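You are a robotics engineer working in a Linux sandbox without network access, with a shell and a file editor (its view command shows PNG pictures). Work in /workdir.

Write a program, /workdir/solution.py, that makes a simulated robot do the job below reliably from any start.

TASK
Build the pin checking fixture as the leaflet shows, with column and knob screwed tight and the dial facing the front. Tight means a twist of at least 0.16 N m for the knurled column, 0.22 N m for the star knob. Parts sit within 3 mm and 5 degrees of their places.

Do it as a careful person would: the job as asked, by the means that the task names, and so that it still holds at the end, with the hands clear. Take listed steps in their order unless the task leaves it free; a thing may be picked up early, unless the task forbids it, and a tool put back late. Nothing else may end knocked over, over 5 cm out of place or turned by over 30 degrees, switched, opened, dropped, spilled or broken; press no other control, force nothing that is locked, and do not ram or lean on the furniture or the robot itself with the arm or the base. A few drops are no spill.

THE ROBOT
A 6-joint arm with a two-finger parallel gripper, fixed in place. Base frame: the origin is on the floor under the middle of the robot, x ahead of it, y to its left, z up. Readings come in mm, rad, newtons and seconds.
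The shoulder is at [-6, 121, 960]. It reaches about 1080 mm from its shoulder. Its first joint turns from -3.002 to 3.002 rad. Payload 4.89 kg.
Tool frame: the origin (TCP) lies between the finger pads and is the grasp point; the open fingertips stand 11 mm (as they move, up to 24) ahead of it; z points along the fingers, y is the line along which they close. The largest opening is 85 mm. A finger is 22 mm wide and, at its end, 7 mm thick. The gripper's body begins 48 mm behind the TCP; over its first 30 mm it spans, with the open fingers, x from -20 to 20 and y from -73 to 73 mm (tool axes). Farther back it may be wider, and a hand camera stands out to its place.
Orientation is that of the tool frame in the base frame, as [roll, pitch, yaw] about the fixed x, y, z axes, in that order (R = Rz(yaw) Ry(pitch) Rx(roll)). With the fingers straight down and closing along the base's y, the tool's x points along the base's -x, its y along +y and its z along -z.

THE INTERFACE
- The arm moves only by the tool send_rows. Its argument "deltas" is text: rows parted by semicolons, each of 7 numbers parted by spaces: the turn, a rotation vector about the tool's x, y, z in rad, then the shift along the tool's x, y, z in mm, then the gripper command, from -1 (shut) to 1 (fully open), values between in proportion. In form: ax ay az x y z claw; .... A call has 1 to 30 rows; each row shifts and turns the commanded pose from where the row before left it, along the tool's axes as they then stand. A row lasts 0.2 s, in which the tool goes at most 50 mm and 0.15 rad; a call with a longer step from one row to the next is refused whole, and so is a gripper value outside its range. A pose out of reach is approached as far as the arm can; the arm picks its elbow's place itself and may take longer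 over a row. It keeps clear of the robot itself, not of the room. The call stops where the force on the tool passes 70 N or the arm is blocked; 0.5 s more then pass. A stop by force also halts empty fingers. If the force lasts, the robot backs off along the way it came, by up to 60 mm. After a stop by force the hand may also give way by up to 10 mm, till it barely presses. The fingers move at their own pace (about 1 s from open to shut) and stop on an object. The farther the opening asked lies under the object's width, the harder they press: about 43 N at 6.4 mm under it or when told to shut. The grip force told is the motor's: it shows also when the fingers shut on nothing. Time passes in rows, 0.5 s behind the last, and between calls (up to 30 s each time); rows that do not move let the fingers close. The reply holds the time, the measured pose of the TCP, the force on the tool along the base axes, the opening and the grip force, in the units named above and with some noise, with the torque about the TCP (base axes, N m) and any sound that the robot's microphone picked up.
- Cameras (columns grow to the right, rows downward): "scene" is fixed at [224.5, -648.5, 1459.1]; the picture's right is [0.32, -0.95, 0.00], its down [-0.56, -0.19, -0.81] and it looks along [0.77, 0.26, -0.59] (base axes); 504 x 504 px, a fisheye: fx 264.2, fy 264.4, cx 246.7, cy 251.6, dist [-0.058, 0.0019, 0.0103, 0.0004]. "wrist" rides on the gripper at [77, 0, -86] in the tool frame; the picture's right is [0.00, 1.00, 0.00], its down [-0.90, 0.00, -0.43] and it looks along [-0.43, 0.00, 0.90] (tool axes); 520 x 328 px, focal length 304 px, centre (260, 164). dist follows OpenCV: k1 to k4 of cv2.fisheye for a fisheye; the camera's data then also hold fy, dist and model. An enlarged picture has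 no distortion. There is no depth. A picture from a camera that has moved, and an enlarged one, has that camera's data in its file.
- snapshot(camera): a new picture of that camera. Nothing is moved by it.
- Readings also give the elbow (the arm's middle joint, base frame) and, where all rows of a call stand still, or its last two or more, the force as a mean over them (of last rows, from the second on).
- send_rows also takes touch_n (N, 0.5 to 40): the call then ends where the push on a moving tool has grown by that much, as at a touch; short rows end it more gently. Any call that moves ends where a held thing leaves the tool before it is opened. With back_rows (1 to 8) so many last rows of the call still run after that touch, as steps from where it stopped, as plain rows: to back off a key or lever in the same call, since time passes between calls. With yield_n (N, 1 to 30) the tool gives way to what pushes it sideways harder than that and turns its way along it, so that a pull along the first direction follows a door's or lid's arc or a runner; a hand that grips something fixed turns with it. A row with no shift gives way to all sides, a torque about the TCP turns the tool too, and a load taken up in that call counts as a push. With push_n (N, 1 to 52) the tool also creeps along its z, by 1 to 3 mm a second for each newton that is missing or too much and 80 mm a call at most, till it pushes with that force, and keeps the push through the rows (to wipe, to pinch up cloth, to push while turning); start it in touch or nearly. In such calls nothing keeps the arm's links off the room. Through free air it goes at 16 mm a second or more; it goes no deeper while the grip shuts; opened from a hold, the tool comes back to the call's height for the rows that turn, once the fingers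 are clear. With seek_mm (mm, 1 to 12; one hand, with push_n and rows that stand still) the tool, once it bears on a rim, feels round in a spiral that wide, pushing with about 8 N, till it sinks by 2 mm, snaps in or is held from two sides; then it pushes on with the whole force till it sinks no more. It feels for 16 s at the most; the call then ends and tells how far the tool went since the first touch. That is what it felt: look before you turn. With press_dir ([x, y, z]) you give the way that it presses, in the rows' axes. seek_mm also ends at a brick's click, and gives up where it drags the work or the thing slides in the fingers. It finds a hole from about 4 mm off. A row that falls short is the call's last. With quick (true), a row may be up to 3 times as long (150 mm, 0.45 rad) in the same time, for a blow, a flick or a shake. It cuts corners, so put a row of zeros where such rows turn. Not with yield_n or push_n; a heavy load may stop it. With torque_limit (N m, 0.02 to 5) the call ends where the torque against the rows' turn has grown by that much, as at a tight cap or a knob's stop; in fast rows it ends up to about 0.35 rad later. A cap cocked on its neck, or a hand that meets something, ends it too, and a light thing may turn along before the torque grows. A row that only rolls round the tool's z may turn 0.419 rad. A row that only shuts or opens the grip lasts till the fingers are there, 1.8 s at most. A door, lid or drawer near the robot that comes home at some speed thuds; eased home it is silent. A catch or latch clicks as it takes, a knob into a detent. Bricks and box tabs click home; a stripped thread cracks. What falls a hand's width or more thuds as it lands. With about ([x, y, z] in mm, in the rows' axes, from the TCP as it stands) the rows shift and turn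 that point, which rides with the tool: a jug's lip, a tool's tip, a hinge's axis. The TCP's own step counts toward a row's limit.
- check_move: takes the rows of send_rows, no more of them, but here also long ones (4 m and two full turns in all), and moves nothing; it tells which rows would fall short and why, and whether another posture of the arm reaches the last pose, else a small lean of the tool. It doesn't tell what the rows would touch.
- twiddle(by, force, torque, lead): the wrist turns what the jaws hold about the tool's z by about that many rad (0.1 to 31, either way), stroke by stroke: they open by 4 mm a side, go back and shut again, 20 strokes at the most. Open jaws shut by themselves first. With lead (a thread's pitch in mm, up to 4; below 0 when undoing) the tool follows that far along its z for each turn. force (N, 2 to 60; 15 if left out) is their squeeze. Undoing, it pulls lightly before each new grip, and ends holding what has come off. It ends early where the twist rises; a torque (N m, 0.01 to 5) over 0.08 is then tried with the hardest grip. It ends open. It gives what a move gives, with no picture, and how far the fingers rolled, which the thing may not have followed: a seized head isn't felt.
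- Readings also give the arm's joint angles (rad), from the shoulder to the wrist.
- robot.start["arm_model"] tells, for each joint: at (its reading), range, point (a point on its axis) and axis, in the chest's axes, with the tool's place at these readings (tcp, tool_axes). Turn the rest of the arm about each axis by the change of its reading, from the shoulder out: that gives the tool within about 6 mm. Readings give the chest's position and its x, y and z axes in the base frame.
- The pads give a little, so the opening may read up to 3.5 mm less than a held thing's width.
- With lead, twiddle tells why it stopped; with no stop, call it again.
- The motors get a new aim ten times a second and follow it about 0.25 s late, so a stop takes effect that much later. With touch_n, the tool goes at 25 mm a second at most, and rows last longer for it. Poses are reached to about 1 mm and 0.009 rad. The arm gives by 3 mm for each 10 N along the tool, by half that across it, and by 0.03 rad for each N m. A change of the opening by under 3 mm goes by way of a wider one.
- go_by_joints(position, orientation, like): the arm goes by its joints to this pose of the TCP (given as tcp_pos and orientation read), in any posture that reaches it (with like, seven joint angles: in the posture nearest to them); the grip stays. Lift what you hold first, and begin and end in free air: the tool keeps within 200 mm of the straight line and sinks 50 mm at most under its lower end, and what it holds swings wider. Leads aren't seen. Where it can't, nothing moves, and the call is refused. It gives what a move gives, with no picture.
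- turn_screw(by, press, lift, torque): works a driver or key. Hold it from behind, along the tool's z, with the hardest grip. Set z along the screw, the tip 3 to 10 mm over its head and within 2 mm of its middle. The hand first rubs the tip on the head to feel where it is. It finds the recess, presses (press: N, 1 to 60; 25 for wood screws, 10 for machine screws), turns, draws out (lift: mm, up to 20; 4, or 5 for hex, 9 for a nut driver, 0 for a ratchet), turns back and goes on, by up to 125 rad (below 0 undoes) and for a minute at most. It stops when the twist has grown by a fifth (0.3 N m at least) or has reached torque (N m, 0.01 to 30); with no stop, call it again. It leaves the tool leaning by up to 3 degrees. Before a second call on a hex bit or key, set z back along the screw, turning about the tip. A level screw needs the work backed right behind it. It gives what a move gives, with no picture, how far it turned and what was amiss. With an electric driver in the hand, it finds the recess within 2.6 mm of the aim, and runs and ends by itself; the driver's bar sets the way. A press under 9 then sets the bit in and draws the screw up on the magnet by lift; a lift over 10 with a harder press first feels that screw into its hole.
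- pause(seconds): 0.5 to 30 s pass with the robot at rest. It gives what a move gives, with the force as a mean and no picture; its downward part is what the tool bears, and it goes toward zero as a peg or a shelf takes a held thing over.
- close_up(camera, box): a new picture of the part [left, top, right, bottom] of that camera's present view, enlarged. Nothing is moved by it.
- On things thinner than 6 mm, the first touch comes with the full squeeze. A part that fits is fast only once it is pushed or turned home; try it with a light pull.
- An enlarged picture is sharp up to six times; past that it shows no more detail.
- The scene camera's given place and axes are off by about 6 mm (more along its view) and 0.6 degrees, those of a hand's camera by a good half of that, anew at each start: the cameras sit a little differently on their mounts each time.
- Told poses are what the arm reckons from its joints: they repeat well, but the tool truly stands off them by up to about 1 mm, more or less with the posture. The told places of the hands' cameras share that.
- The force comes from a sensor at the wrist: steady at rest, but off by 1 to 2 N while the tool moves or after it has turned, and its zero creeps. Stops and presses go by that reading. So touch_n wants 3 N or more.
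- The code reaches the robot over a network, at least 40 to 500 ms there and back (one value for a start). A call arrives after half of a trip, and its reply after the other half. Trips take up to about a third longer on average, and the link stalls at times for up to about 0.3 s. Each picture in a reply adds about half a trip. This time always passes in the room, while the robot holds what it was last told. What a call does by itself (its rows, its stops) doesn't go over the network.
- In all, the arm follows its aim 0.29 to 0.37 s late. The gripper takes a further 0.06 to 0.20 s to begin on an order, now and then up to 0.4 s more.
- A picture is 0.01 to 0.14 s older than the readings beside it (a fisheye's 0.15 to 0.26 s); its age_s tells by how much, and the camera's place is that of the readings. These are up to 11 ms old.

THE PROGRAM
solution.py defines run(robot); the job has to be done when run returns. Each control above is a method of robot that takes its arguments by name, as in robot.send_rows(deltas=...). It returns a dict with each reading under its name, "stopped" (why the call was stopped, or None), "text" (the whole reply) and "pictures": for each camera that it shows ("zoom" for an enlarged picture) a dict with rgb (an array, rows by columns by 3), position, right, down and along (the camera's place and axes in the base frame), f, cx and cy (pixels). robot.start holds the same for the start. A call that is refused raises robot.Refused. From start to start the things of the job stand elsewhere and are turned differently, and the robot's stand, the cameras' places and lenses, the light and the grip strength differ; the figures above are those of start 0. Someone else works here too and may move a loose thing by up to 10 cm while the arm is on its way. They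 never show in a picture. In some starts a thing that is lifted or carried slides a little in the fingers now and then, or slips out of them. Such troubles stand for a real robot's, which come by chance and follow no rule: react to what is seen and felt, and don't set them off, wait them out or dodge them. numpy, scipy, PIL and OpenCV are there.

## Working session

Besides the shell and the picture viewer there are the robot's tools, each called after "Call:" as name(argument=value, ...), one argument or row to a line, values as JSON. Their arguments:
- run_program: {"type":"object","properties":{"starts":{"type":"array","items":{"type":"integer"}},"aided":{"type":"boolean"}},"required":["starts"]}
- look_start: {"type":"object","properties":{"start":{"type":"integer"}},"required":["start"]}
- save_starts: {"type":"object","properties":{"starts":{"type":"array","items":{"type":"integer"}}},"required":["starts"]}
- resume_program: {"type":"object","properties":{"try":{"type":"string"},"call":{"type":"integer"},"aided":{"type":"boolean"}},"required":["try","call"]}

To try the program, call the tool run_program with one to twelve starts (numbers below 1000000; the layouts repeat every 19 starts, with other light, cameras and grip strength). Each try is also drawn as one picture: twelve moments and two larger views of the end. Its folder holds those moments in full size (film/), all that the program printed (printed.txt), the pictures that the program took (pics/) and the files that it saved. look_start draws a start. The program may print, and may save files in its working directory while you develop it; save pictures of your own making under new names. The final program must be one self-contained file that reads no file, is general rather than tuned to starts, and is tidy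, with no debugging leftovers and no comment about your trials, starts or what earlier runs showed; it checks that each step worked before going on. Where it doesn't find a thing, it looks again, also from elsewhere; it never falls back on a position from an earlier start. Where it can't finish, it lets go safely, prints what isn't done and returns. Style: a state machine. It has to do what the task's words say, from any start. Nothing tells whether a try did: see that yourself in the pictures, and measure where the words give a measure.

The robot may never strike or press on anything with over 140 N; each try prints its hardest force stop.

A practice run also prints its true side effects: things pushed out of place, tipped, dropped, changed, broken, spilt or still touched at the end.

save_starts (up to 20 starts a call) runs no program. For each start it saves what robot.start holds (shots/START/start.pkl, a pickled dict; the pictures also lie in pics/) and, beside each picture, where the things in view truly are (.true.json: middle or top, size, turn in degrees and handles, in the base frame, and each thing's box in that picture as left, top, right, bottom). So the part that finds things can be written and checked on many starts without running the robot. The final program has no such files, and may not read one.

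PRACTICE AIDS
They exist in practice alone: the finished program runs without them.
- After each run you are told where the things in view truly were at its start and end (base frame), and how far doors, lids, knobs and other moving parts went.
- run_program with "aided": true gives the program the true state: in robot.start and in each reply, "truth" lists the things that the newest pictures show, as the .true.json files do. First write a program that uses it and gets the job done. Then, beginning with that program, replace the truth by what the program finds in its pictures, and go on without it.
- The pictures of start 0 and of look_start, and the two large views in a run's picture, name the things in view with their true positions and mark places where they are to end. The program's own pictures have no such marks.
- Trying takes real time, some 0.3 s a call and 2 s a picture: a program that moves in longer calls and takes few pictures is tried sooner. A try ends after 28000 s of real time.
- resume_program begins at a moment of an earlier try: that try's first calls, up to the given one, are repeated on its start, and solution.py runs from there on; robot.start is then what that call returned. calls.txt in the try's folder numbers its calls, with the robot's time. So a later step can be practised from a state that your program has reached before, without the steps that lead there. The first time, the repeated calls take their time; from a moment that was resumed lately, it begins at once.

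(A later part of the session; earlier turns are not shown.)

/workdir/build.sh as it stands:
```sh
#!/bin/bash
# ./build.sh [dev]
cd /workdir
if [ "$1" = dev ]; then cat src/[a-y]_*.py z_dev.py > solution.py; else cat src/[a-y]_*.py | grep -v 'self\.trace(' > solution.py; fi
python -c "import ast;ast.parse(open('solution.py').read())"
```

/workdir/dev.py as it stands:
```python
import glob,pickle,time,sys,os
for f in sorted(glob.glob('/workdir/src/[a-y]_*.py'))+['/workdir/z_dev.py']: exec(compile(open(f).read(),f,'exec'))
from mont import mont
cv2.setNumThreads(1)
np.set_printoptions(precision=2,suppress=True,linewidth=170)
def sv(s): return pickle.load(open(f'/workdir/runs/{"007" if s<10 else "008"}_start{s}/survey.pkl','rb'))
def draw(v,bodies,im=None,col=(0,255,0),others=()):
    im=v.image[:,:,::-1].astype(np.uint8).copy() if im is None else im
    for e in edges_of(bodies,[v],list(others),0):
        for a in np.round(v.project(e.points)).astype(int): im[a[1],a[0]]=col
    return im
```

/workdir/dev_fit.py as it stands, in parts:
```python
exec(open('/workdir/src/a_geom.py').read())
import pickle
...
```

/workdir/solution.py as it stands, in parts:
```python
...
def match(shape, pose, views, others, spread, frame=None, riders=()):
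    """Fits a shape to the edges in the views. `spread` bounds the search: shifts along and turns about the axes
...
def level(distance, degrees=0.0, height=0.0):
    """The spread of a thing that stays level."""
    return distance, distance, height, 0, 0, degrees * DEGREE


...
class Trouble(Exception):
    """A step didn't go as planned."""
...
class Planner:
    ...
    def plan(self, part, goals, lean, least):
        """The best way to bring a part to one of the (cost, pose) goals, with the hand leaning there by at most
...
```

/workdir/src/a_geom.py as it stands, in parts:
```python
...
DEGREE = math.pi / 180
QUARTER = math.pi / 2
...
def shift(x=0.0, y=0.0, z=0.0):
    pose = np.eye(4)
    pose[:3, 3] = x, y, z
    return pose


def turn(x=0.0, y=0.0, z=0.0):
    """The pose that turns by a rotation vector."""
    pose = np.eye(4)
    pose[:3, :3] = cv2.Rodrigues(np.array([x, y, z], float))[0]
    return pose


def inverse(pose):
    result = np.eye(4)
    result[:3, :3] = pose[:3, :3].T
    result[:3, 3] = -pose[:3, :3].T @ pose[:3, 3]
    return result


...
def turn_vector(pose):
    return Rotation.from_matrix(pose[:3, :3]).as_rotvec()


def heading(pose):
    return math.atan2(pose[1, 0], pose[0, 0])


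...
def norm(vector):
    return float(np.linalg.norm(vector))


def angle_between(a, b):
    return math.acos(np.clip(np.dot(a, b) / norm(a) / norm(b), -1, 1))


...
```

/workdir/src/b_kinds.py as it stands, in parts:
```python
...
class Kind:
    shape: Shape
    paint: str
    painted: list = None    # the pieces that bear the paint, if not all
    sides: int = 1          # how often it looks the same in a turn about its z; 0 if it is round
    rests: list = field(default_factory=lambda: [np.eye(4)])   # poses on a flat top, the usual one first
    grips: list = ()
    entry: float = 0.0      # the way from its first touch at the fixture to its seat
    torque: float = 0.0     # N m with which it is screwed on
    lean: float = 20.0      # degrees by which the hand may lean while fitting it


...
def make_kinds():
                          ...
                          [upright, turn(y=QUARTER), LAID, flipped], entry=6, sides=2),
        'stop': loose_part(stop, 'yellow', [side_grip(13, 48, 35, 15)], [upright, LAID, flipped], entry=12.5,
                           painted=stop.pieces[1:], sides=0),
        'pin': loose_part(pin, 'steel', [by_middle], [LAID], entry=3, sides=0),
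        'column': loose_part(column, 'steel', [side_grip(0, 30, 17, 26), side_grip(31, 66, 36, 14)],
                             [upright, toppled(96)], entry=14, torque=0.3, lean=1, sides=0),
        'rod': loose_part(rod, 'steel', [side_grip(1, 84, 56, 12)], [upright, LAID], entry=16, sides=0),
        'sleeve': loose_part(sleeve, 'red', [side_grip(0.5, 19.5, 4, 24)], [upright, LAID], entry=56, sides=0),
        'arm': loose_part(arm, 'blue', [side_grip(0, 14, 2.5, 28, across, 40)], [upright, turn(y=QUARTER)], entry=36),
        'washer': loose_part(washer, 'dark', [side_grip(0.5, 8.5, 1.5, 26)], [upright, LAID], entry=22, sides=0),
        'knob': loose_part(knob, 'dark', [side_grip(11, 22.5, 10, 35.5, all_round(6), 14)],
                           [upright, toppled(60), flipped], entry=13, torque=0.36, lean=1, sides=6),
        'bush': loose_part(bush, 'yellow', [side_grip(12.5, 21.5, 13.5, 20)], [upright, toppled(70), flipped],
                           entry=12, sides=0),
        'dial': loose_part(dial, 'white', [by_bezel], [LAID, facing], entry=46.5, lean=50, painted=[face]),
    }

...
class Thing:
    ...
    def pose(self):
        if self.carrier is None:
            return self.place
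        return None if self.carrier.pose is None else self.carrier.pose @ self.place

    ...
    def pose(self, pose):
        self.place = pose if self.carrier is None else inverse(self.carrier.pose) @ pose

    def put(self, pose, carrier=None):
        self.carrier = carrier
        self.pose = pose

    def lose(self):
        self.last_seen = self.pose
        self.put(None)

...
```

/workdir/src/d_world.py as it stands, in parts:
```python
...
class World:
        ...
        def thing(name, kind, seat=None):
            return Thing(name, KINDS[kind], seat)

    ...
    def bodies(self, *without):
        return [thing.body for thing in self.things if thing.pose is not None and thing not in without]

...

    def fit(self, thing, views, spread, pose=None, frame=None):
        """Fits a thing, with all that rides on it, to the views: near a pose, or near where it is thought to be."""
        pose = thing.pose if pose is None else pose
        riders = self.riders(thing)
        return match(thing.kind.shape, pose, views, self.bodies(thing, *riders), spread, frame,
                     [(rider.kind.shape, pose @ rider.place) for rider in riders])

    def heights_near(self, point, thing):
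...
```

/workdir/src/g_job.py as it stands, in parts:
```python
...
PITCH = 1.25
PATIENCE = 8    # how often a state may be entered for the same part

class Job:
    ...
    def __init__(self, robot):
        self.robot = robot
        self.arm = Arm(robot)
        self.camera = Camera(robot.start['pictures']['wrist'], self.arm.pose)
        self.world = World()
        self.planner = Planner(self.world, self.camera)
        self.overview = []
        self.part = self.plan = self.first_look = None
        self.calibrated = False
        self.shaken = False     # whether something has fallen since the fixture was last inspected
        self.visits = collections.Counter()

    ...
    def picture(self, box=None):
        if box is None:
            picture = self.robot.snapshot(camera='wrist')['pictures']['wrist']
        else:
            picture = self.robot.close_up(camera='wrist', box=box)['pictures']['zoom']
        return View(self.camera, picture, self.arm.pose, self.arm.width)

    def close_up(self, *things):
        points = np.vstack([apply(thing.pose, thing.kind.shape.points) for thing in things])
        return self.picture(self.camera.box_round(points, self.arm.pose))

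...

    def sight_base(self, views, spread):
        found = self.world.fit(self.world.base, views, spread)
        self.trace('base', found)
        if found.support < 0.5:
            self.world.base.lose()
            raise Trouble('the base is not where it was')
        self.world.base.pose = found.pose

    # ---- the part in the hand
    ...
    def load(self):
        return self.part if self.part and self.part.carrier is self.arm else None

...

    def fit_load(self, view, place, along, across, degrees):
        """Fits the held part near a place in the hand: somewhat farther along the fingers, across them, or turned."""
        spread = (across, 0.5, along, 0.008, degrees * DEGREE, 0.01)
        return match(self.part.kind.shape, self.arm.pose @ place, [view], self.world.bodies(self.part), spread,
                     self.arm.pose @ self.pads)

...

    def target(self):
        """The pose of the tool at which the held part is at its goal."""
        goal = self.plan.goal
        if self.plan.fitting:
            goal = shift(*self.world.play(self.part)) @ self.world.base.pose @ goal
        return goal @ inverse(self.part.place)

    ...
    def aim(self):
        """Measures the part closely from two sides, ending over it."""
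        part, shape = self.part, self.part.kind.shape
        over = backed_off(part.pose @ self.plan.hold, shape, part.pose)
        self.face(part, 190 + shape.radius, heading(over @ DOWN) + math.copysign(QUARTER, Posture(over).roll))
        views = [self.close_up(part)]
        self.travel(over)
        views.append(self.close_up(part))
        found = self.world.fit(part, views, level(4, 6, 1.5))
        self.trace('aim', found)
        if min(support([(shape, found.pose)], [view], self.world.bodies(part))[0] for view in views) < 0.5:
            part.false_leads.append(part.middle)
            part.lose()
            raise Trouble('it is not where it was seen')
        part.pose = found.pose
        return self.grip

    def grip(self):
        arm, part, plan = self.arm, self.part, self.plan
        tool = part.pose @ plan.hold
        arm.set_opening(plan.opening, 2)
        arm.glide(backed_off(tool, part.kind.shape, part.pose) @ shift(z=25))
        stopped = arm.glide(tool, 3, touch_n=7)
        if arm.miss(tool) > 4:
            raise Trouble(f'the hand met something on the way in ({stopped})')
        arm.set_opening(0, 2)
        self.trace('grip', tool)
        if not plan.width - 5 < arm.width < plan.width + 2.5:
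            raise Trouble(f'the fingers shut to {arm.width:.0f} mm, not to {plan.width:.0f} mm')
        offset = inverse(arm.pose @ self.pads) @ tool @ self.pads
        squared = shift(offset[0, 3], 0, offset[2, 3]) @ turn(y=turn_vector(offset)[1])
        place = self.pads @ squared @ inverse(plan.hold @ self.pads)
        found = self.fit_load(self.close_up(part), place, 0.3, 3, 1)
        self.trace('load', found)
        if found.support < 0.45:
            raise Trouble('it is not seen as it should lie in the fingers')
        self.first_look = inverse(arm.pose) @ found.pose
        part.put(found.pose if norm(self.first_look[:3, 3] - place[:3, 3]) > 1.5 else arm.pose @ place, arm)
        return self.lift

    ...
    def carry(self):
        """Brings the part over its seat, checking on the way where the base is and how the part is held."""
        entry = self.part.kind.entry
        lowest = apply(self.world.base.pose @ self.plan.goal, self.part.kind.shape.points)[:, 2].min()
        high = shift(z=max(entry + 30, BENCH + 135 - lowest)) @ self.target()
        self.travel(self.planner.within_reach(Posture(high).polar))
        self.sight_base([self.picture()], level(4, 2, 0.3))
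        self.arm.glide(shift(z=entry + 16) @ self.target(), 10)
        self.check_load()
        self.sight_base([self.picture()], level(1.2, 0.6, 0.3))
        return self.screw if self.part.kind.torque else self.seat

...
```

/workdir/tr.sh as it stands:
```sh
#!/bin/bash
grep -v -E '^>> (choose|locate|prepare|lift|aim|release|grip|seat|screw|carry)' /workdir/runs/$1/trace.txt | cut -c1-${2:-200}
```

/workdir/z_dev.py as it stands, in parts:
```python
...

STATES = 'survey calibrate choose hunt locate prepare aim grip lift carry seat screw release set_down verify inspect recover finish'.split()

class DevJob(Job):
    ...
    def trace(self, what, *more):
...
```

```bash
cd /workdir; ./tr.sh 017_start6 170 | head -150
```

```text
>> survey  call 0 t=0
>> calibrate  call 19 t=24
   calibration 0.9763029217720032 [-0.79  2.68 -3.1  -0.42  0.11  0.07]
   WRONG leaflet None [892.0, 15.0, 873.0]
   WRONG knurled column None [739.0, 190.0, 783.0]
   plan left vee block FIT w 12 open 28 lean pick 0 tips [ 0. -0. 11.] goal [ -17.  -38.   18.   -0.   -0. -180.]
   aim s=0.92 seen=1.00 [-0.29 -0.54  0.87  0.   -0.    0.7 ]
   grip off [-0.52  0.01  0.03  0.19 -0.03 -0.23] F [-0.17  0.72  0.81] w 11.8  
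   load s=0.71 seen=0.57 [ 0.05 -0.84  0.08 -0.08  0.02  0.17]
   base s=0.97 seen=0.81 [593.55 110.13 740.02 -89.98]
   load s=0.82 seen=0.57 [ 0.02 -0.42  0.15  0.01  0.01 -0.01]
   load s=1.00 seen=0.56 [-0.83 -0.36  1.71 -0.02 -0.57  0.  ]
   base s=0.93 seen=0.55 [594.01 110.06 740.07 -89.83]
   hover off [-0.38 -0.22  9.67  0.24 -0.06  0.03] F [ 1.  -2.1 -1.6] w 11.8  
   touch off [-0.38 -0.22  4.87  0.24 -0.06  0.03] F [0.4 0.3 0.8] w 11.8 stopped in row 10: touch 
   touch off [ 1.22 -0.02 -0.53  0.24 -0.18  0.03] F [-0.3 -0.8  2.7] w 11.8  
   load s=0.92 seen=0.40 [ 0.06 -0.19  0.1  -0.08  0.02  0.17]
   load s=0.99 seen=0.37 [-1.76 -0.25  1.99 -0.02 -0.32 -0.02]
>> verify left vee block call 59 t=129
   base s=0.91 seen=0.90 [593.69 109.93 740.36 -90.09]
   verify s=0.89 seen=0.87 [-0.13 -0.08 -0.53 -0.18  0.66  0.26] left vee block misfit 0.5 mm 0.7 deg
   IN-HAND error (tool frame) [ 1.66  0.04 -0.26] tilt 0.5
   plan right vee block FIT w 12 open 28 lean pick 0 tips [ 0. -0. 11.] goal [  17.  -38.   18.   -0.   -0. -180.]
   aim s=0.95 seen=1.00 [-0.33 -0.43  0.4  -0.   -0.   -0.1 ]
   grip off [ 0.18  0.45 -0.09 -0.1   0.11  0.19] F [ 0.18 -0.37 -0.1 ] w 11.8  
   load s=0.96 seen=0.56 [ 0.11  0.37 -0.05  0.12  0.03 -0.22]
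   base s=0.95 seen=0.77 [593.64 109.97 740.34 -90.  ]
   load s=0.76 seen=0.56 [ 0.02 -0.07 -0.03  0.01  0.01 -0.06]
   load s=0.96 seen=0.54 [-1.26 -0.12  1.37  0.11  0.31 -0.07]
   base s=0.96 seen=0.51 [594.28 110.03 740.27 -90.04]
   hover off [ 0.08  0.08  8.82  0.24  0.07 -0.23] F [ 0.4 -0.6 -0.8] w 11.8  
   touch off [ 0.78 -0.02 -1.18  0.24  0.18 -0.23] F [0.5 0.2 0.6] w 11.8 stopped in row 16: touch 
   load s=1.00 seen=0.40 [ 0.11 -0.23 -0.05  0.11  0.03 -0.15]
   load s=0.99 seen=0.37 [-0.99 -0.01  1.38  0.04  1.79 -0.05]
>> verify right vee block call 88 t=190
   base s=0.91 seen=0.87 [593.81 110.11 740.06 -90.08]
   verify s=0.91 seen=0.87 [-0.07 -0.23 -0.99  0.31  0.56 -0.15] right vee block misfit 1.0 mm 0.7 deg
   IN-HAND error (tool frame) [1.38 0.03 0.03] tilt 0.6
   plan end stop FIT w 15 open 31 lean pick 0 tips [ 0.  0. 38.] goal [-33. -38.  12.  -0.  -0. -15.]
   aim s=0.82 seen=1.00 [ 0.41 -0.25  1.2   0.    0.    0.06]
   grip off [ 0.51  0.15  0.13 -0.26  0.12 -0.07] F [-0.13 -0.39 -0.06] w 14.8  
   load s=1.00 seen=0.68 [-0.03 -0.12  0.04 -0.29 -0.41  0.06]
   base s=0.97 seen=0.80 [594.09 109.92 739.96 -90.07]
   load s=1.00 seen=0.68 [-0.03  0.18 -0.04 -0.41 -0.36 -0.01]
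   load s=1.00 seen=0.68 [ 0.03  0.17 -0.06 -0.39 -0.46 -0.01]
   base s=0.78 seen=0.55 [594.14 109.49 739.97 -90.01]
   hover off [ 0.3  -0.03 15.24  0.23 -0.05 -0.18] F [-2.6  3.  -0.1] w 14.8  
   touch off [-0.1   0.17  0.74  0.23 -0.05 -0.18] F [ 0.1 -0.1 -0.3] w 14.8 stopped in row 24: touch 
   load s=0.96 seen=0.54 [-0.15 -0.13 -0.1  -0.17 -0.39 -0.01]
   load s=0.97 seen=0.56 [ 0.55 -0.15 -0.22 -0.16  0.48 -0.01]
>> verify end stop call 117 t=254
   base s=0.88 seen=0.88 [593.89 109.89 740.13 -89.93]
   verify s=1.00 seen=0.88 [ 0.13 -0.1   0.18  0.01  0.21 -0.08] end stop misfit 0.3 mm 0.2 deg
   IN-HAND error (tool frame) [ 0.1  -0.39  0.4 ] tilt 0.0
   plan reference pin FIT w 12 open 28 lean pick 0 tips [3. 0. 0.] goal [ -0. -38.  48.  -0.  90.  -0.]
   aim s=0.84 seen=1.00 [ 1.31  2.37 -0.6  -0.    0.    0.08]
   grip off [ 0.2  -0.49 -0.09 -0.03 -0.09 -0.11] F [ 1.26 -0.13  0.29] w 11.8  
   load s=0.85 seen=0.51 [ 0.87 -0.5  -0.02  0.1   0.01  0.06]
   base s=0.98 seen=1.00 [593.87 109.85 740.07 -90.07]
   load s=0.88 seen=0.52 [ 0.89 -0.21 -0.02  0.01  0.02 -0.02]
   load s=1.00 seen=0.51 [ 1.49 -0.14  1.42  0.01  1.75 -0.08]
   base s=0.96 seen=0.96 [593.85 109.37 740.13 -90.13]
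   hover off [-0.95 -0.74  5.72  0.25 -0.19 -0.24] F [-2.7  5.1  1.2] w 11.8  
   touch off [-1.15 -0.64 -2.88  0.25 -0.19 -0.24] F [-0.3  0.5  0.3] w 11.8  
   load s=1.00 seen=0.30 [ 0.89 -0.19 -0.03  0.01  0.02 -0.15]
   load s=1.00 seen=0.29 [ 1.37 -0.2  -0.14  0.01 -1.16 -0.06]
>> verify reference pin call 146 t=315
   base s=0.87 seen=1.00 [593.8  110.18 740.1  -89.98]
   verify s=0.72 seen=1.00 [-0.13 -0.37 -2.63 -0.01 -0.42 -1.95] reference pin misfit 0.4 mm 2.0 deg
   IN-HAND error (tool frame) [ 1.38  0.64 -0.25] tilt 1.7
   plan knurled column FIT w 26 open 42 lean pick 0 tips [-0.  0. 17.] goal [ 0. 20. 24.  0.  0.  0.]
   aim s=0.91 seen=1.00 [ 0.57 -0.45  0.79 -0.   -0.   -0.21]
   grip off [ 0.7  -0.23  0.   -0.26 -0.17 -0.19] F [-1.    0.11  0.6 ] w 25.9  
   load s=0.93 seen=0.67 [ 0.    0.71  0.02 -0.16  0.13  0.19]
   base s=0.96 seen=1.00 [594.12 109.83 740.09 -90.01]
   load s=0.88 seen=0.67 [ 0.01 -0.19  0.03  0.07  0.15  0.  ]
   load s=0.89 seen=0.68 [ 0.01 -0.2   0.23  0.09  0.4  -0.01]
   base s=0.97 seen=1.00 [593.89 109.96 740.18 -90.07]
   hover off [ 0.52 -0.3  16.31  0.21  0.07 -0.04] F [ 2.2 -4.4 -2.1] w 25.9  
   touch off [ 0.32  0.1   6.21  0.26  0.1  -0.04] F [-0.6  0.4 -2.6] w 25.9 stopped in row 15: touch 
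   twiddle off [   0.22    0.16    3.51    1.13   -0.66 -179.5 ] F [-3.31  5.17  1.46] w 40.3  
   twiddle off [ -0.38   0.06   2.91   0.06  -0.39 -18.84] F [-0.05  1.02 -0.32] w 40.0 the twist at the wrist rose to the torque asked for 
>> verify knurled column call 176 t=491
   base s=0.91 seen=1.00 [593.83 110.05 740.23 -90.08]
   verify s=0.77 seen=1.00 [ 0.26 -0.13  0.66 -0.   -0.11 -0.16] knurled column misfit 0.7 mm 0.1 deg
   plan guide rod FIT w 12 open 28 lean pick 0 tips [ 0.  0. 56.] goal [-0. 52.  8.  0. -0. 15.]
   aim s=0.98 seen=0.71 [-1.01 -0.15 -0.06  0.    0.    0.92]
   grip off [ 0.56  0.06  0.16  0.06 -0.07 -0.02] F [-0.19 -0.76  0.08] w 11.8  
   load s=1.00 seen=0.33 [-0.69  0.22 -0.    0.06 -0.01  0.02]
   base s=0.96 seen=1.00 [593.86 110.52 740.3  -90.08]
   load s=0.99 seen=0.59 [-0.59 -0.34 -0.    0.13  0.06  0.  ]
   load s=0.99 seen=0.59 [-0.56 -0.35  0.25  0.13  0.27  0.  ]
   base s=0.94 seen=1.00 [593.9  110.09 740.25 -90.09]
   hover off [ 0.14 -0.04 18.87  0.04  0.13 -0.02] F [ 0.14 -0.84 -1.03] w 11.8  
   touch off [ 0.14 -0.04 -0.33  0.07  0.17 -0.02] F [-0.6  0.7  0.3] w 11.8 stopped in row 29: touch 
   load s=0.90 seen=0.35 [-0.69 -0.22 -0.01  0.04 -0.   -0.  ]
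   load s=0.90 seen=0.36 [-0.4  -0.25 -0.04  0.06  0.2  -0.  ]
>> verify guide rod call 205 t=554
   base s=0.93 seen=1.00 [593.92 110.11 740.13 -90.12]
   verify s=0.86 seen=0.75 [ 0.28  0.25 -0.52  0.17  0.11 -0.11] guide rod misfit 0.6 mm 0.2 deg
   IN-HAND error (tool frame) [-0.5  -0.1   0.32] tilt 0.3
   plan height sleeve FIT w 24 open 40 lean pick 0 tips [0. 0. 7.] goal [  0.  20.  54.  -0.   0. 120.]
   aim s=0.85 seen=1.00 [-0.3   0.17  0.35  0.   -0.    1.6 ]
   grip off [ 0.46  0.23  1.02  0.21 -0.22 -0.01] F [-0.09  0.37  0.16] w 23.7  
   load s=0.97 seen=0.78 [-0.3   0.1  -0.13 -0.29  0.4   0.01]
   base s=0.94 seen=1.00 [594.07 110.19 740.13 -89.94]
   load s=1.00 seen=0.78 [-0.23 -0.23 -0.25 -0.12  0.46 -0.01]
   load s=1.00 seen=0.79 [-0.08 -0.22 -0.32 -0.16  1.15 -0.  ]
   base s=0.93 seen=1.00 [593.84 109.92 740.15 -89.95]
   hover off [ 0.17 -0.18 58.89 -0.35  0.21  0.17] F [ 0.6 -1.3 -0.4] w 23.7  
   touch off [ 0.07 -0.18  0.29 -0.35  0.21  0.17] F [ 0.4 -0.3  0.8] w 23.7 stopped in row 17: touch 
   load s=0.98 seen=0.59 [-0.24 -0.22 -0.16 -0.19  0.44 -0.01]
   load s=0.99 seen=0.57 [-0.1  -0.2   0.17 -0.17  3.19 -0.  ]
>> verify height sleeve call 236 t=628
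   base s=0.94 seen=1.00 [593.87 109.94 739.81 -90.12]
   verify s=0.99 seen=0.81 [ 0.38  0.2   0.49  0.15  0.69 -0.02] height sleeve misfit 0.7 mm 0.7 deg
   IN-HAND error (tool frame) [-0.21 -0.17  0.15] tilt 1.1
   plan gauge arm FIT w 28 open 44 lean pick 0 tips [0.  0.  5.5] goal [ 0.  7. 74.  0.  0.  0.]
   aim s=0.80 seen=1.00 [-0.45  0.12  0.1   0.   -0.   -0.01]
   grip off [ 0.34 -0.24  0.93 -0.24  0.12  0.01] F [ 0.19  0.54 -0.08] w 28.1  
   load s=0.77 seen=0.88 [ 0.03 -0.34 -0.02 -0.2  -0.27  0.  ]
   base s=0.98 seen=0.73 [593.74 109.86 739.78 -90.13]
   load s=0.79 seen=0.88 [ 0.27 -0.29  0.    0.01 -0.28 -0.06]
   load s=0.81 seen=0.88 [ 0.47 -0.3  -0.14  0.01 -0.51 -0.08]
   base s=0.99 seen=0.76 [593.88 109.86 739.76 -90.07]
   hover off [ 0.41 -0.72 38.93  0.15 -0.04 -0.25] F [-2.4  3.6 -1. ] w 28.1  
   touch off [ 0.41 -0.32 37.13  0.15 -0.04 -0.25] F [ 0.3 -0.1  0.6] w 28.1 stopped in row 7: touch 
   touch off [-0.59 -0.72 37.03  0.15 -0.04 -0.25] F [-0.5 -0.4  0.2] w 28.1 stopped in row 7: touch 
   touch off [ 0.61  0.58 37.03  0.15 -0.04 -0.25] F [-0.1  0.5  0.2] w 28.1 stopped in row 7: touch 
   touch off [-0.39  0.58 36.83  0.15 -0.04 -0.25] F [-0.1 -0.5  0.2] w 28.1 stopped in row 7: touch 
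   touch off [ 1.71 -0.82 37.03  0.15 -0.04 -0.25] F [-0.1  0.3  0.9] w 28.1 stopped in row 5: touch 
   touch off [-1.09  0.48 37.03  0.15 -0.04 -0.25] F [-0.2  0.4 -0.1] w 28.1 stopped in row 5: touch 
   touch off [ 0.81  0.48 37.03  0.15 -0.04 -0.25] F [0.5 0.1 0.7] w 28.1 stopped in row 7: touch 
   touch off [ 1.01 -1.12 36.83  0.15 -0.04 -0.25] F [ 0.  -0.8  0.2] w 28.1 stopped in row 7: touch 
   touch off [-1.89  0.18 37.03  0.15 -0.04 -0.25] F [-0.6 -0.4  0.4] w 28.1 stopped in row 7: touch 
   touch off [-1.09 -1.82 37.23  0.15 -0.04 -0.25] F [ 0.6 -0.9  0.8] w 28.1 stopped in row 7: touch 
   touch off [ 0.91  1.38 37.13  0.15 -0.04 -0.25] F [ 0.  -0.1  0.3] w 28.1 stopped in row 7: touch 
   touch off [ 2.91 -0.52 37.03  0.15 -0.04 -0.25] F [-0.1  0.2  0.1] w 28.1 stopped in row 7: touch 
   touch off [ 1.01 -1.82 37.13  0.15 -0.04 -0.25] F [0.4 0.3 0.1] w 28.1 stopped in row 7: touch 
   touch off [-1.29  1.18 37.03  0.15 -0.04 -0.25] F [ 0.1  0.2 -0.1] w 28.1 stopped in row 7: touch 
   touch off [-0.89 -0.52 36.83  0.15 -0.04 -0.25] F [-0.1  0.3  0.4] w 28.1 stopped in row 7: touch 
   touch off [ 1.81  0.48 36.93  0.15 -0.04 -0.25] F [0.1 0.1 0.3] w 28.1 stopped in row 7: touch 
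   touch off [ 1.51  1.28 36.93  0.15 -0.04 -0.25] F [0.5 0.4 0.3] w 28.1 stopped in row 7: touch 
   touch off [ 3.01 -1.62 37.03  0.15 -0.04 -0.25] F [-0.1  0.3  0.3] w 28.1 stopped in row 7: touch 
   touch off [ 1.01 -2.42 36.93  0.15 -0.04 -0.25] F [-0.3  0.1  0.7] w 28.1 stopped in row 7: touch 
   touch off [ 0.01 -2.32 37.13  0.15 -0.04 -0.25] F [0.1 0.  0.6] w 28.1 stopped in row 7: touch 
   touch off [ 1.81 -2.52 37.13  0.15 -0.04 -0.25] F [ 0.  -0.3  0.9] w 28.1 stopped in row 7: touch 
   touch off [ 0.71 -1.52 37.23  0.15 -0.04 -0.25] F [ 0.3  0.  -0.5] w 28.1 stopped in row 7: touch 
   touch off [-0.09 -1.22 36.93  0.15 -0.04 -0.25] F [-0.2  0.2  0.9] w 28.1 stopped in row 8: touch 
   touch off [ 1.71 -1.32 37.03  0.15 -0.04 -0.25] F [ 0.4 -0.6  0.6] w 28.1 stopped in row 9: touch 
```

```bash
cd /workdir && grep -n -E '^>>' runs/017_start6/trace.txt | sed -n '/gauge arm/,$p' | head -24; OMP_NUM_THREADS=1 python - <<'EOF'
import pickle
log=pickle.load(open('/workdir/runs/017_start6/log.pkl','rb'))
print([i for i,l in enumerate(log) if l[2].get('pictures') and 236<i<275])
EOF
```

```text
182:>> locate gauge arm call 240 t=634
183:>> prepare gauge arm call 242 t=639
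185:>> aim gauge arm call 242 t=639
187:>> grip gauge arm call 246 t=647
190:>> lift gauge arm call 251 t=658
191:>> carry gauge arm call 252 t=662
196:>> seat gauge arm call 257 t=671
231:>> recover gauge arm call 355 t=853
232:>> set_down gauge arm call 356 t=857
236:>> choose gauge arm call 365 t=882
237:>> locate gauge arm call 365 t=882
238:>> prepare gauge arm call 367 t=887
240:>> aim gauge arm call 367 t=887
242:>> grip gauge arm call 371 t=894
245:>> lift gauge arm call 376 t=906
246:>> carry gauge arm call 377 t=909
251:>> seat gauge arm call 383 t=920
286:>> recover gauge arm call 481 t=1102
287:>> set_down gauge arm call 482 t=1106
291:>> choose gauge arm call 491 t=1132
292:>> locate gauge arm call 491 t=1132
293:>> prepare gauge arm call 493 t=1137
295:>> aim gauge arm call 493 t=1137
297:>> grip gauge arm call 497 t=1144
[238, 240, 242, 244, 246, 251, 254, 256, 257]
```

```bash
cd /workdir && OMP_NUM_THREADS=1 python replay.py runs/017_start6 242 244 246 251 256 257
```

```text
(no output)
```

View /workdir/pics/d.png

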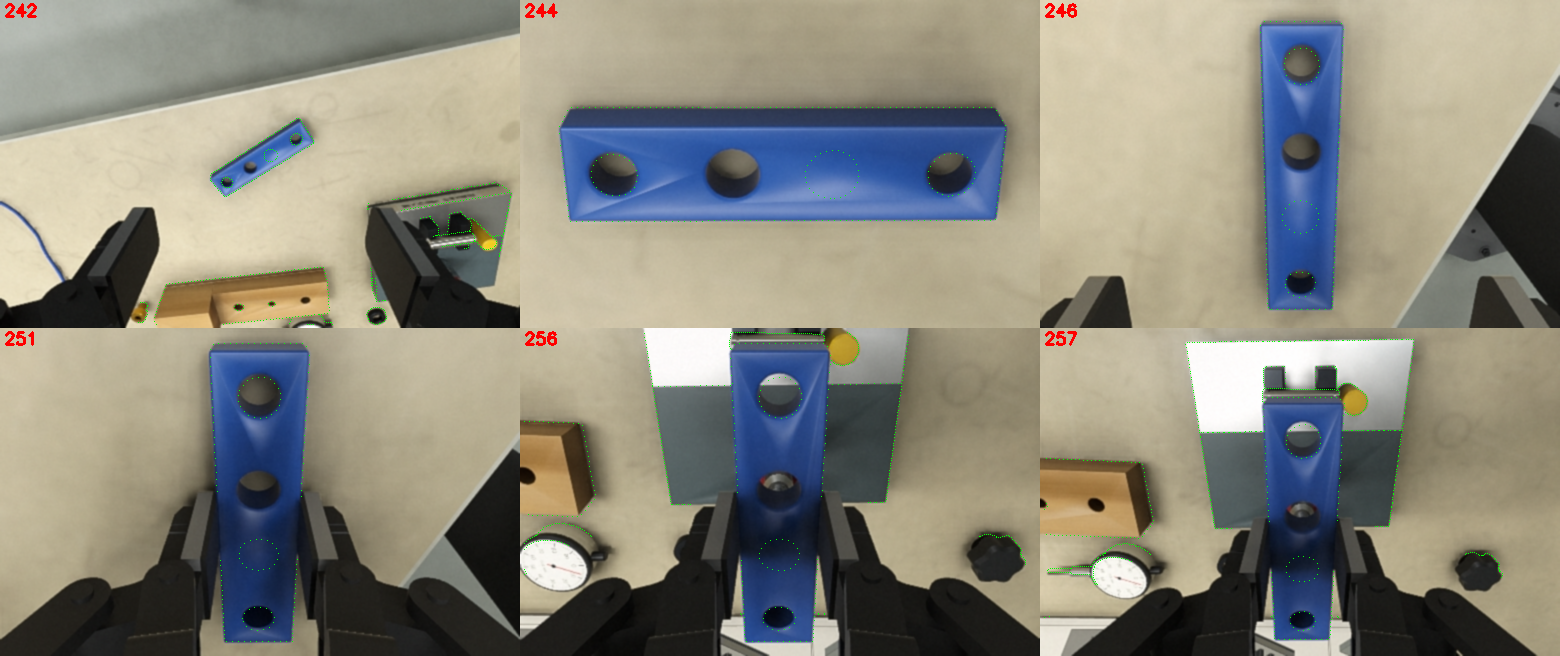

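```bash
cd /workdir && stat -c '%y %n' runs/017_start6/solution.py runs/017_start6/trace.txt runs/017_start6/film.png solution.py; python - <<'EOF'
p='/workdir/src/b_kinds.py'; s=open(p).read()
s=s.replace('''    grips: list = ()
''','''    doubles: list = ()      # turns after which it looks nearly the same
    grips: list = ()
''')
s=s.replace("[upright, turn(y=QUARTER)], entry=36),","[upright, turn(y=QUARTER)], entry=36,\n                          doubles=[turn(z=math.pi)]),")
open(p,'w').write(s)

p='/workdir/src/d_world.py'; s=open(p).read()
s=s.replace('''    def fit(self, thing, views, spread, pose=None, frame=None):''','''    def fit(self, thing, views, spread, pose=None):''')
s=s.replace('''        return match(thing.kind.shape, pose, views, self.bodies(thing, *riders), spread, frame,
                     [(rider.kind.shape, pose @ rider.place) for rider in riders])
''','''        return max((match(thing.kind.shape, start, views, self.bodies(thing, *riders), spread,
                          riders=[(rider.kind.shape, start @ rider.place) for rider in riders])
                    for start in [pose] + [pose @ double for double in thing.kind.doubles]),
                   key=lambda found: found.support)
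''')
open(p,'w').write(s)

p='/workdir/src/g_job.py'; s=open(p).read()
s=s.replace("self.part = self.plan = self.first_look = None","self.part = self.plan = None")
s=s.replace('''    def sight_base(self, views, spread):
        found = self.world.fit(self.world.base, views, spread)
        self.trace('base', found)
        if found.support < 0.5:
            self.world.base.lose()
            raise Trouble('the base is not where it was')
        self.world.base.pose = found.pose
''','''    def sight_base(self, views, spread, weight=1.0):
        base = self.world.base
        found = self.world.fit(base, views, spread)
        self.trace('base', found)
        if found.support < 0.5:
            base.lose()
            raise Trouble('the base is not where it was')
        base.pose = blend(base.pose, found.pose, weight)
''')
a=s.index("    def fit_load"); b=s.index("    def target")
s=s[:a]+'''    def fit_load(self, view, along, across, degrees):
        """Fits the held part, letting it lie somewhat farther along the fingers, across them, or turned."""
        spread = (across, 0.7, along, 0.008, degrees * DEGREE, 0.01)
        return match(*self.part.body, [view], self.world.bodies(self.part), spread, self.arm.pose @ self.pads)

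    def check_load(self):
        """Checks that the part is still held, and follows it up if it has slid in the fingers."""
        if not self.holding:
            raise Trouble('it has slipped out of the fingers')
        view = self.close_up(self.part)
        still = self.fit_load(view, 0.3, 0.7, 0.5)
        self.trace('load', still)
        slid = max((self.fit_load(view, along, 0.3, degrees) for along, degrees in ((5, 3), (14, 15))),
                   key=lambda found: found.support)
        self.trace('load', slid)
        if max(still.support, slid.support) < 0.45:
            raise Trouble('it is not seen as it should lie in the fingers')
        if slid.support > still.support + 0.1:
            self.part.pose = slid.pose

'''+s[b:]
a=s.index("        place = self.pads @ squared"); b=s.index("        return self.lift")
s=s[:a]+'''        part.put(arm.pose @ self.pads @ squared @ inverse(plan.hold @ self.pads), arm)
        found = self.fit_load(self.close_up(part), 0.3, 3, 0.5)
        self.trace('load', found)
        if found.support < 0.45:
            raise Trouble('it is not seen as it should lie in the fingers')
        seen = shift(x=(inverse(arm.pose) @ found.pose - part.place)[0, 3]) @ part.place
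        part.place = blend(part.place, seen, 0.5)
'''+s[b:]
s=s.replace('''        part.pose = found.pose
        return self.grip
''','''        as_planned = angle_between(found.pose[:3, 1], part.pose[:3, 1]) < 20 * DEGREE
        part.pose = found.pose
        return self.grip if as_planned else self.prepare
''')
s=s.replace("self.sight_base([self.picture()], level(4, 2, 0.3))","self.sight_base([self.picture()], level(4, 2, 0.3), 0.2)")
s=s.replace("self.sight_base([self.picture()], level(1.2, 0.6, 0.3))","self.sight_base([self.picture()], level(1.2, 0.6, 0.3), 0.5)")
open(p,'w').write(s)

p='/workdir/src/a_geom.py'; s=open(p).read()
s=s.replace('''def heading(pose):''','''def blend(old, new, weight):
    """A weighted mean of two estimates of a pose; the new one alone if they don't agree."""
    change = inverse(old) @ new
    if norm(change[:3, 3]) > 1.3 or norm(turn_vector(change)) > 0.7 * DEGREE:
        return new
    return old @ shift(*change[:3, 3] * weight) @ turn(*turn_vector(change) * weight)


def heading(pose):''')
open(p,'w').write(s)
p='/workdir/z_dev.py'; s=open(p).read()
if 'PATIENCE' not in s: s=s.replace("STATES = ","PATIENCE = 3\nSTATES = ")
open(p,'w').write(s)
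EOF
./build.sh dev
```

```text
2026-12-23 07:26:01.774086076 +0000 runs/017_start6/solution.py
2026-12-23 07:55:43.788309565 +0000 runs/017_start6/trace.txt
1970-01-01 00:00:00.000000000 +0000 runs/017_start6/film.png
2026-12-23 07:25:27.633520373 +0000 solution.py
```

Call:
run_program(
  starts=[6],
  aided=true,
)

```text
start 6: the program ran to its end; ended at 1189 s after 410 calls; force stops 0; side effects: none; picture: runs/018_start6/film.png
truly, at the start (base frame, mm): fixture base middle [594.0, 110.0, 759.0], turned -90.0 degrees; vee block middle [485.0, 22.0, 753.0], turned -86.0 degrees; vee block middle [468.0, 77.0, 753.0], turned 19.0 degrees; reference pin middle [524.0, 377.0, 763.0], turned -18.0 degrees; end stop middle [561.0, 209.0, 764.0], turned -26.0 degrees; guide rod middle [641.0, -59.0, 788.0], turned -93.0 degrees; height sleeve middle [755.0, 117.0, 750.0], turned -156.0 degrees; gauge arm middle [434.0, -77.0, 747.0], turned -157.0 degrees; thick washer middle [721.0, 39.0, 744.0], turned -54.0 degrees; brass bush middle [633.0, -292.0, 751.0], turned 110.0 degrees; dial gauge middle [723.0, -85.0, 750.0], turned 1.0 degrees; knurled column middle [739.0, 190.0, 783.0], turned 142.0 degrees; star knob middle [724.0, 279.0, 752.0], turned 87.0 degrees; pin cradle middle [524.0, 377.0, 750.0], turned -108.0 degrees; leaflet middle [892.0, 15.0, 873.0], turned -91.0 degrees; parts block middle [636.0, -138.0, 767.0], turned -93.0 degrees
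truly, at the end (base frame, mm): fixture base middle [594.0, 110.0, 759.0], turned -90.0 degrees; vee block middle [556.0, 93.0, 771.0], turned -90.0 degrees; vee block middle [556.0, 127.0, 771.0], turned 90.0 degrees; reference pin middle [556.0, 111.0, 785.0], turned 180.0 degrees; end stop middle [556.0, 143.0, 776.0], turned 66.0 degrees; guide rod middle [646.0, 110.0, 790.0], turned 0.0 degrees; height sleeve middle [614.0, 110.0, 804.0], turned 114.0 degrees; gauge arm middle [601.0, 110.0, 821.0], turned -89.0 degrees; thick washer middle [614.0, 110.0, 833.0], turned -97.0 degrees; brass bush middle [556.0, 109.0, 826.0], turned 110.0 degrees; dial gauge middle [556.0, 109.0, 848.0], turned -91.0 degrees; knurled column middle [614.0, 110.0, 808.0], turned -88.0 degrees; star knob middle [614.0, 110.0, 850.0], turned -71.0 degrees; parts block middle [636.0, -138.0, 767.0], turned -93.0 degrees; pin cradle middle [525.0, 377.0, 750.0], turned -108.0 degrees
```

```bash
cd /workdir; stat -c '%y %n' runs/018_start6/solution.py runs/018_start6/trace.txt; ./tr.sh 018_start6 150 | grep -v -E '^   (base|load|aim|grip) ' | head -110
```

```text
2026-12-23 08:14:51.105712608 +0000 runs/018_start6/solution.py
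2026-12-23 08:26:48.596225819 +0000 runs/018_start6/trace.txt
>> survey  call 0 t=0
>> calibrate  call 19 t=24
   calibration 0.9727414846420288 [-0.2   2.82 -3.16 -0.38 -0.01  0.02]
   WRONG leaflet None [892.0, 15.0, 873.0]
   WRONG knurled column None [739.0, 190.0, 783.0]
   plan left vee block FIT w 12 open 28 lean pick 0 tips [ 0. -0. 11.] goal [ -17.  -38.   18.    0.   -0. -180.]
   hover off [-0.34  0.33  9.28  0.2  -0.16 -0.05] F [ 1.25 -1.94 -1.22] w 11.8  
   touch off [-0.14  0.23 -0.12  0.2  -0.16 -0.05] F [ 0.  -0.3 -0.2] w 11.8 stopped in row 16: touch 
>> verify left vee block call 56 t=123
   verify s=0.98 seen=0.86 [ 0.28 -0.22 -0.09  0.16 -0.86  0.3 ] left vee block misfit 0.3 mm 0.9 deg
   IN-HAND error (tool frame) [ 0.12 -0.31 -0.2 ] tilt 1.1
   plan right vee block FIT w 12 open 28 lean pick 0 tips [ 0. -0. 11.] goal [  17.  -38.   18.    0.   -0. -180.]
   hover off [-0.34  0.13  8.37  0.2  -0.1   0.16] F [-0.3  0.1 -1.1] w 11.8  
   touch off [ 0.16 -0.07  0.17  0.2  -0.1   0.16] F [ 0.4 -0.6  0.1] w 11.8 stopped in row 15: touch 
>> verify right vee block call 85 t=184
   verify s=0.97 seen=0.87 [ 0.23  0.06 -0.52  0.48 -0.49  0.57] right vee block misfit 0.5 mm 0.9 deg
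   IN-HAND error (tool frame) [ 0.2  -0.28  0.83] tilt 0.8
   plan end stop FIT w 15 open 31 lean pick 0 tips [ 0. -0. 38.] goal [ -33.  -38.   12.   -0.   -0. -180.]
   hover off [ 0.26 -0.12 15.79  0.02  0.13 -0.16] F [ 1.25 -2.2  -1.1 ] w 14.8  
   touch off [-0.04  0.18 -0.11  0.02  0.13 -0.16] F [1.  0.1 0.2] w 14.8 stopped in row 24: touch 
>> verify end stop call 114 t=246
   verify s=0.98 seen=0.90 [-0.17 -0.24 -0.07 -0.18  0.23  0.64] end stop misfit 0.2 mm 0.3 deg
   IN-HAND error (tool frame) [ 0.16  0.05 -0.01] tilt 0.2
   plan reference pin FIT w 12 open 28 lean pick 0 tips [3. 0. 0.] goal [ -0. -38.  48.  -0.  90.   0.]
   hover off [ 0.32 -0.23  5.81 -0.23 -0.08  0.03] F [-3.63  5.72  0.92] w 11.8  
   touch off [ 0.32  0.27 -1.59 -0.35 -0.08  0.03] F [ 0.7 -0.7  0.7] w 11.8 stopped in row 13: touch 
>> verify reference pin call 143 t=309
   verify s=0.82 seen=1.00 [-0.72 -0.49 -2.5  -0.09 -0.57 -1.61] reference pin misfit 0.9 mm 1.7 deg
   IN-HAND error (tool frame) [ 0.87 -0.77  0.82] tilt 1.6
   plan knurled column FIT w 26 open 42 lean pick 0 tips [-0.  0. 17.] goal [ 0. 20. 24.  0.  0.  0.]
   hover off [-0.21 -0.7  17.74  0.22 -0.19  0.06] F [ 2.1 -3.6 -3.2] w 25.9  
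   touch off [ 0.29  0.    5.94  0.28 -0.29  0.17] F [ 0.4 -0.1 -2.4] w 25.9 stopped in row 17: touch 
   twiddle off [  -0.04   -0.02    2.53   -0.7    -0.89 -179.34] F [-2.36  5.34  1.29] w 40.3  
   twiddle off [  0.46   0.18   2.33  -0.46  -0.16 -18.22] F [-0.34  0.56  0.68] w 40.0 the twist at the wrist rose to the torque asked for 
>> verify knurled column call 173 t=484
   verify s=0.81 seen=1.00 [ 0.1   0.04  0.91  0.07 -0.09 -0.04] knurled column misfit 0.9 mm 0.1 deg
   plan guide rod FIT w 12 open 28 lean pick 0 tips [ 0.  0. 56.] goal [-0. 52.  8. -0.  0. 90.]
   hover off [-0.38 -0.19 19.23 -0.02 -0.13 -0.18] F [ 1.76 -2.75 -0.99] w 11.8  
   touch off [-0.08 -0.09 -0.47 -0.02 -0.13 -0.18] F [-0.4  0.6 -0.1] w 11.8 stopped in row 29: touch 
>> verify guide rod call 202 t=548
   verify s=0.73 seen=0.75 [-0.11  0.55 -0.94  0.25  0.02 -0.16] guide rod misfit 1.0 mm 0.3 deg
   IN-HAND error (tool frame) [-0.4  -0.09  0.58] tilt 0.1
   plan height sleeve FIT w 24 open 40 lean pick 0 tips [0. 0. 7.] goal [ 0. 20. 54.  0.  0.  0.]
   hover off [-0.35 -0.14 58.46 -0.02  0.16  0.01] F [-1.7  3.1  0.5] w 23.7  
   touch off [ 0.05 -0.54  0.56 -0.02  0.16  0.01] F [-0.3  0.1 -0.1] w 23.7 stopped in row 18: touch 
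>> verify height sleeve call 233 t=621
   verify s=0.99 seen=0.81 [ 0.13  0.09  0.45  0.03  0.17 -0.13] height sleeve misfit 0.5 mm 0.2 deg
   IN-HAND error (tool frame) [0.26 0.29 0.06] tilt 0.3
   plan gauge arm FIT w 28 open 44 lean pick 0 tips [-0.  -6.   2.5] goal [ 0.  7. 74.  0.  0.  0.]
   hover off [ 0.44 -0.21 38.98 -0.09  0.19 -0.04] F [ 0.92 -2.71 -2.33] w 28.1  
   touch off [-0.06 -0.11  0.68 -0.09  0.13 -0.04] F [-0.5 -0.1  0.3] w 28.1 stopped in row 23: touch 
>> verify gauge arm call 263 t=688
   verify s=0.96 seen=0.92 [ 0.5   0.16  0.39  2.78 -1.64  0.02] gauge arm misfit 0.4 mm 3.2 deg
   IN-HAND error (tool frame) [-0.26 -0.43  0.45] tilt 3.3
   plan thick washer FIT w 26 open 42 lean pick 0 tips [0.  0.  4.5] goal [ 0. 20. 88. -0.  0. 45.]
   hover off [-0.44  0.08 24.68  0.03 -0.    0.02] F [-1.   1.5  0.1] w 25.5  
   touch off [-0.04 -0.02  0.88  0.08 -0.03  0.02] F [-0.4  0.  -0.2] w 25.5 stopped in row 5: touch 
>> verify thick washer call 293 t=754
   verify s=0.98 seen=1.00 [-0.   -0.12  0.41  0.08 -0.15  0.04] thick washer misfit 0.4 mm 0.2 deg
   IN-HAND error (tool frame) [-0.15 -0.1   0.45] tilt 0.2
   plan star knob FIT w 35.5 open 51.5 lean pick 0 tips [ 0.  0. 10.] goal [ 0. 20. 97.  0.  0.  0.]
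   hover off [-0.46  0.22 15.41 -0.12  0.16 -0.02] F [-2.8  4.5  0.8] w 33.7  
   touch off [ 0.14  0.12  8.81 -0.12  0.05 -0.02] F [ 1.2 -0.5 -0.1] w 33.7 stopped in row 11: touch 
   twiddle off [ -0.26   0.01   7.42  -0.57  -0.39 -59.66] F [0.27 0.47 0.58] w 51.1  
   twiddle off [  0.14   0.11   4.52  -0.51   0.2  -59.32] F [-0.1   1.23 -0.24] w 51.1  
   twiddle off [-0.06  0.31  3.82  0.29  0.68 18.77] F [ 1.42 -0.21 -0.95] w 51.1 the twist at the wrist rose to the torque asked for 
>> verify star knob call 324 t=988
   verify s=0.96 seen=0.76 [-0.09 -0.28  0.04 -2.48  0.58  1.05] gauge arm misfit 0.5 mm 1.5 deg
   verify s=0.81 seen=1.00 [ 0.04 -0.09  0.58 -0.3  -0.29 18.57] star knob misfit 0.6 mm 0.4 deg
   plan brass bush FIT w 20 open 36 lean pick 0 tips [ 0.  -0.  16.5] goal [  0. -38.  76.  -0.   0.  90.]
   hover off [ 0.11  0.14 14.23  0.02 -0.07  0.05] F [-0.3  0.2  0.6] w 20.0  
   touch off [ 0.11  0.04  0.03  0.02 -0.07  0.05] F [-0.2 -0.4  0.1] w 20.0 stopped in row 23: touch 
>> verify brass bush call 353 t=1049
   verify s=0.88 seen=0.86 [ 0.06  0.05 -0.15 -0.06 -0.01  0.24] brass bush misfit 1.0 mm 0.1 deg
   IN-HAND error (tool frame) [0.03 0.06 0.28] tilt 0.1
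   plan dial gauge FIT w 56 open 64 lean pick 60 tips [ -2.7  -3.5 -10. ] goal [  0. -38. 129.   0.   0.   0.]
   hover off [-0.84 -1.15 49.44  0.22  0.06  0.26] F [-11.6   3.5  10.1] w 55.1  
   touch off [-0.64 -0.55 -0.96  0.37 -0.25  0.37] F [0.9 1.4 2.7] w 55.1  
>> verify dial gauge call 384 t=1123
   verify s=0.76 seen=0.97 [ 0.14  2.32 -0.96  0.06 -0.19 -1.23] dial gauge misfit 2.8 mm 1.2 deg
dial gauge: it sits 2.8 mm and 1.2 degrees off its place
   IN-HAND error (tool frame) [-2.43  0.18  2.33] tilt 4.6
>> hunt dial gauge call 390 t=1136
>> finish dial gauge call 409 t=1186
Not done: dial gauge
```

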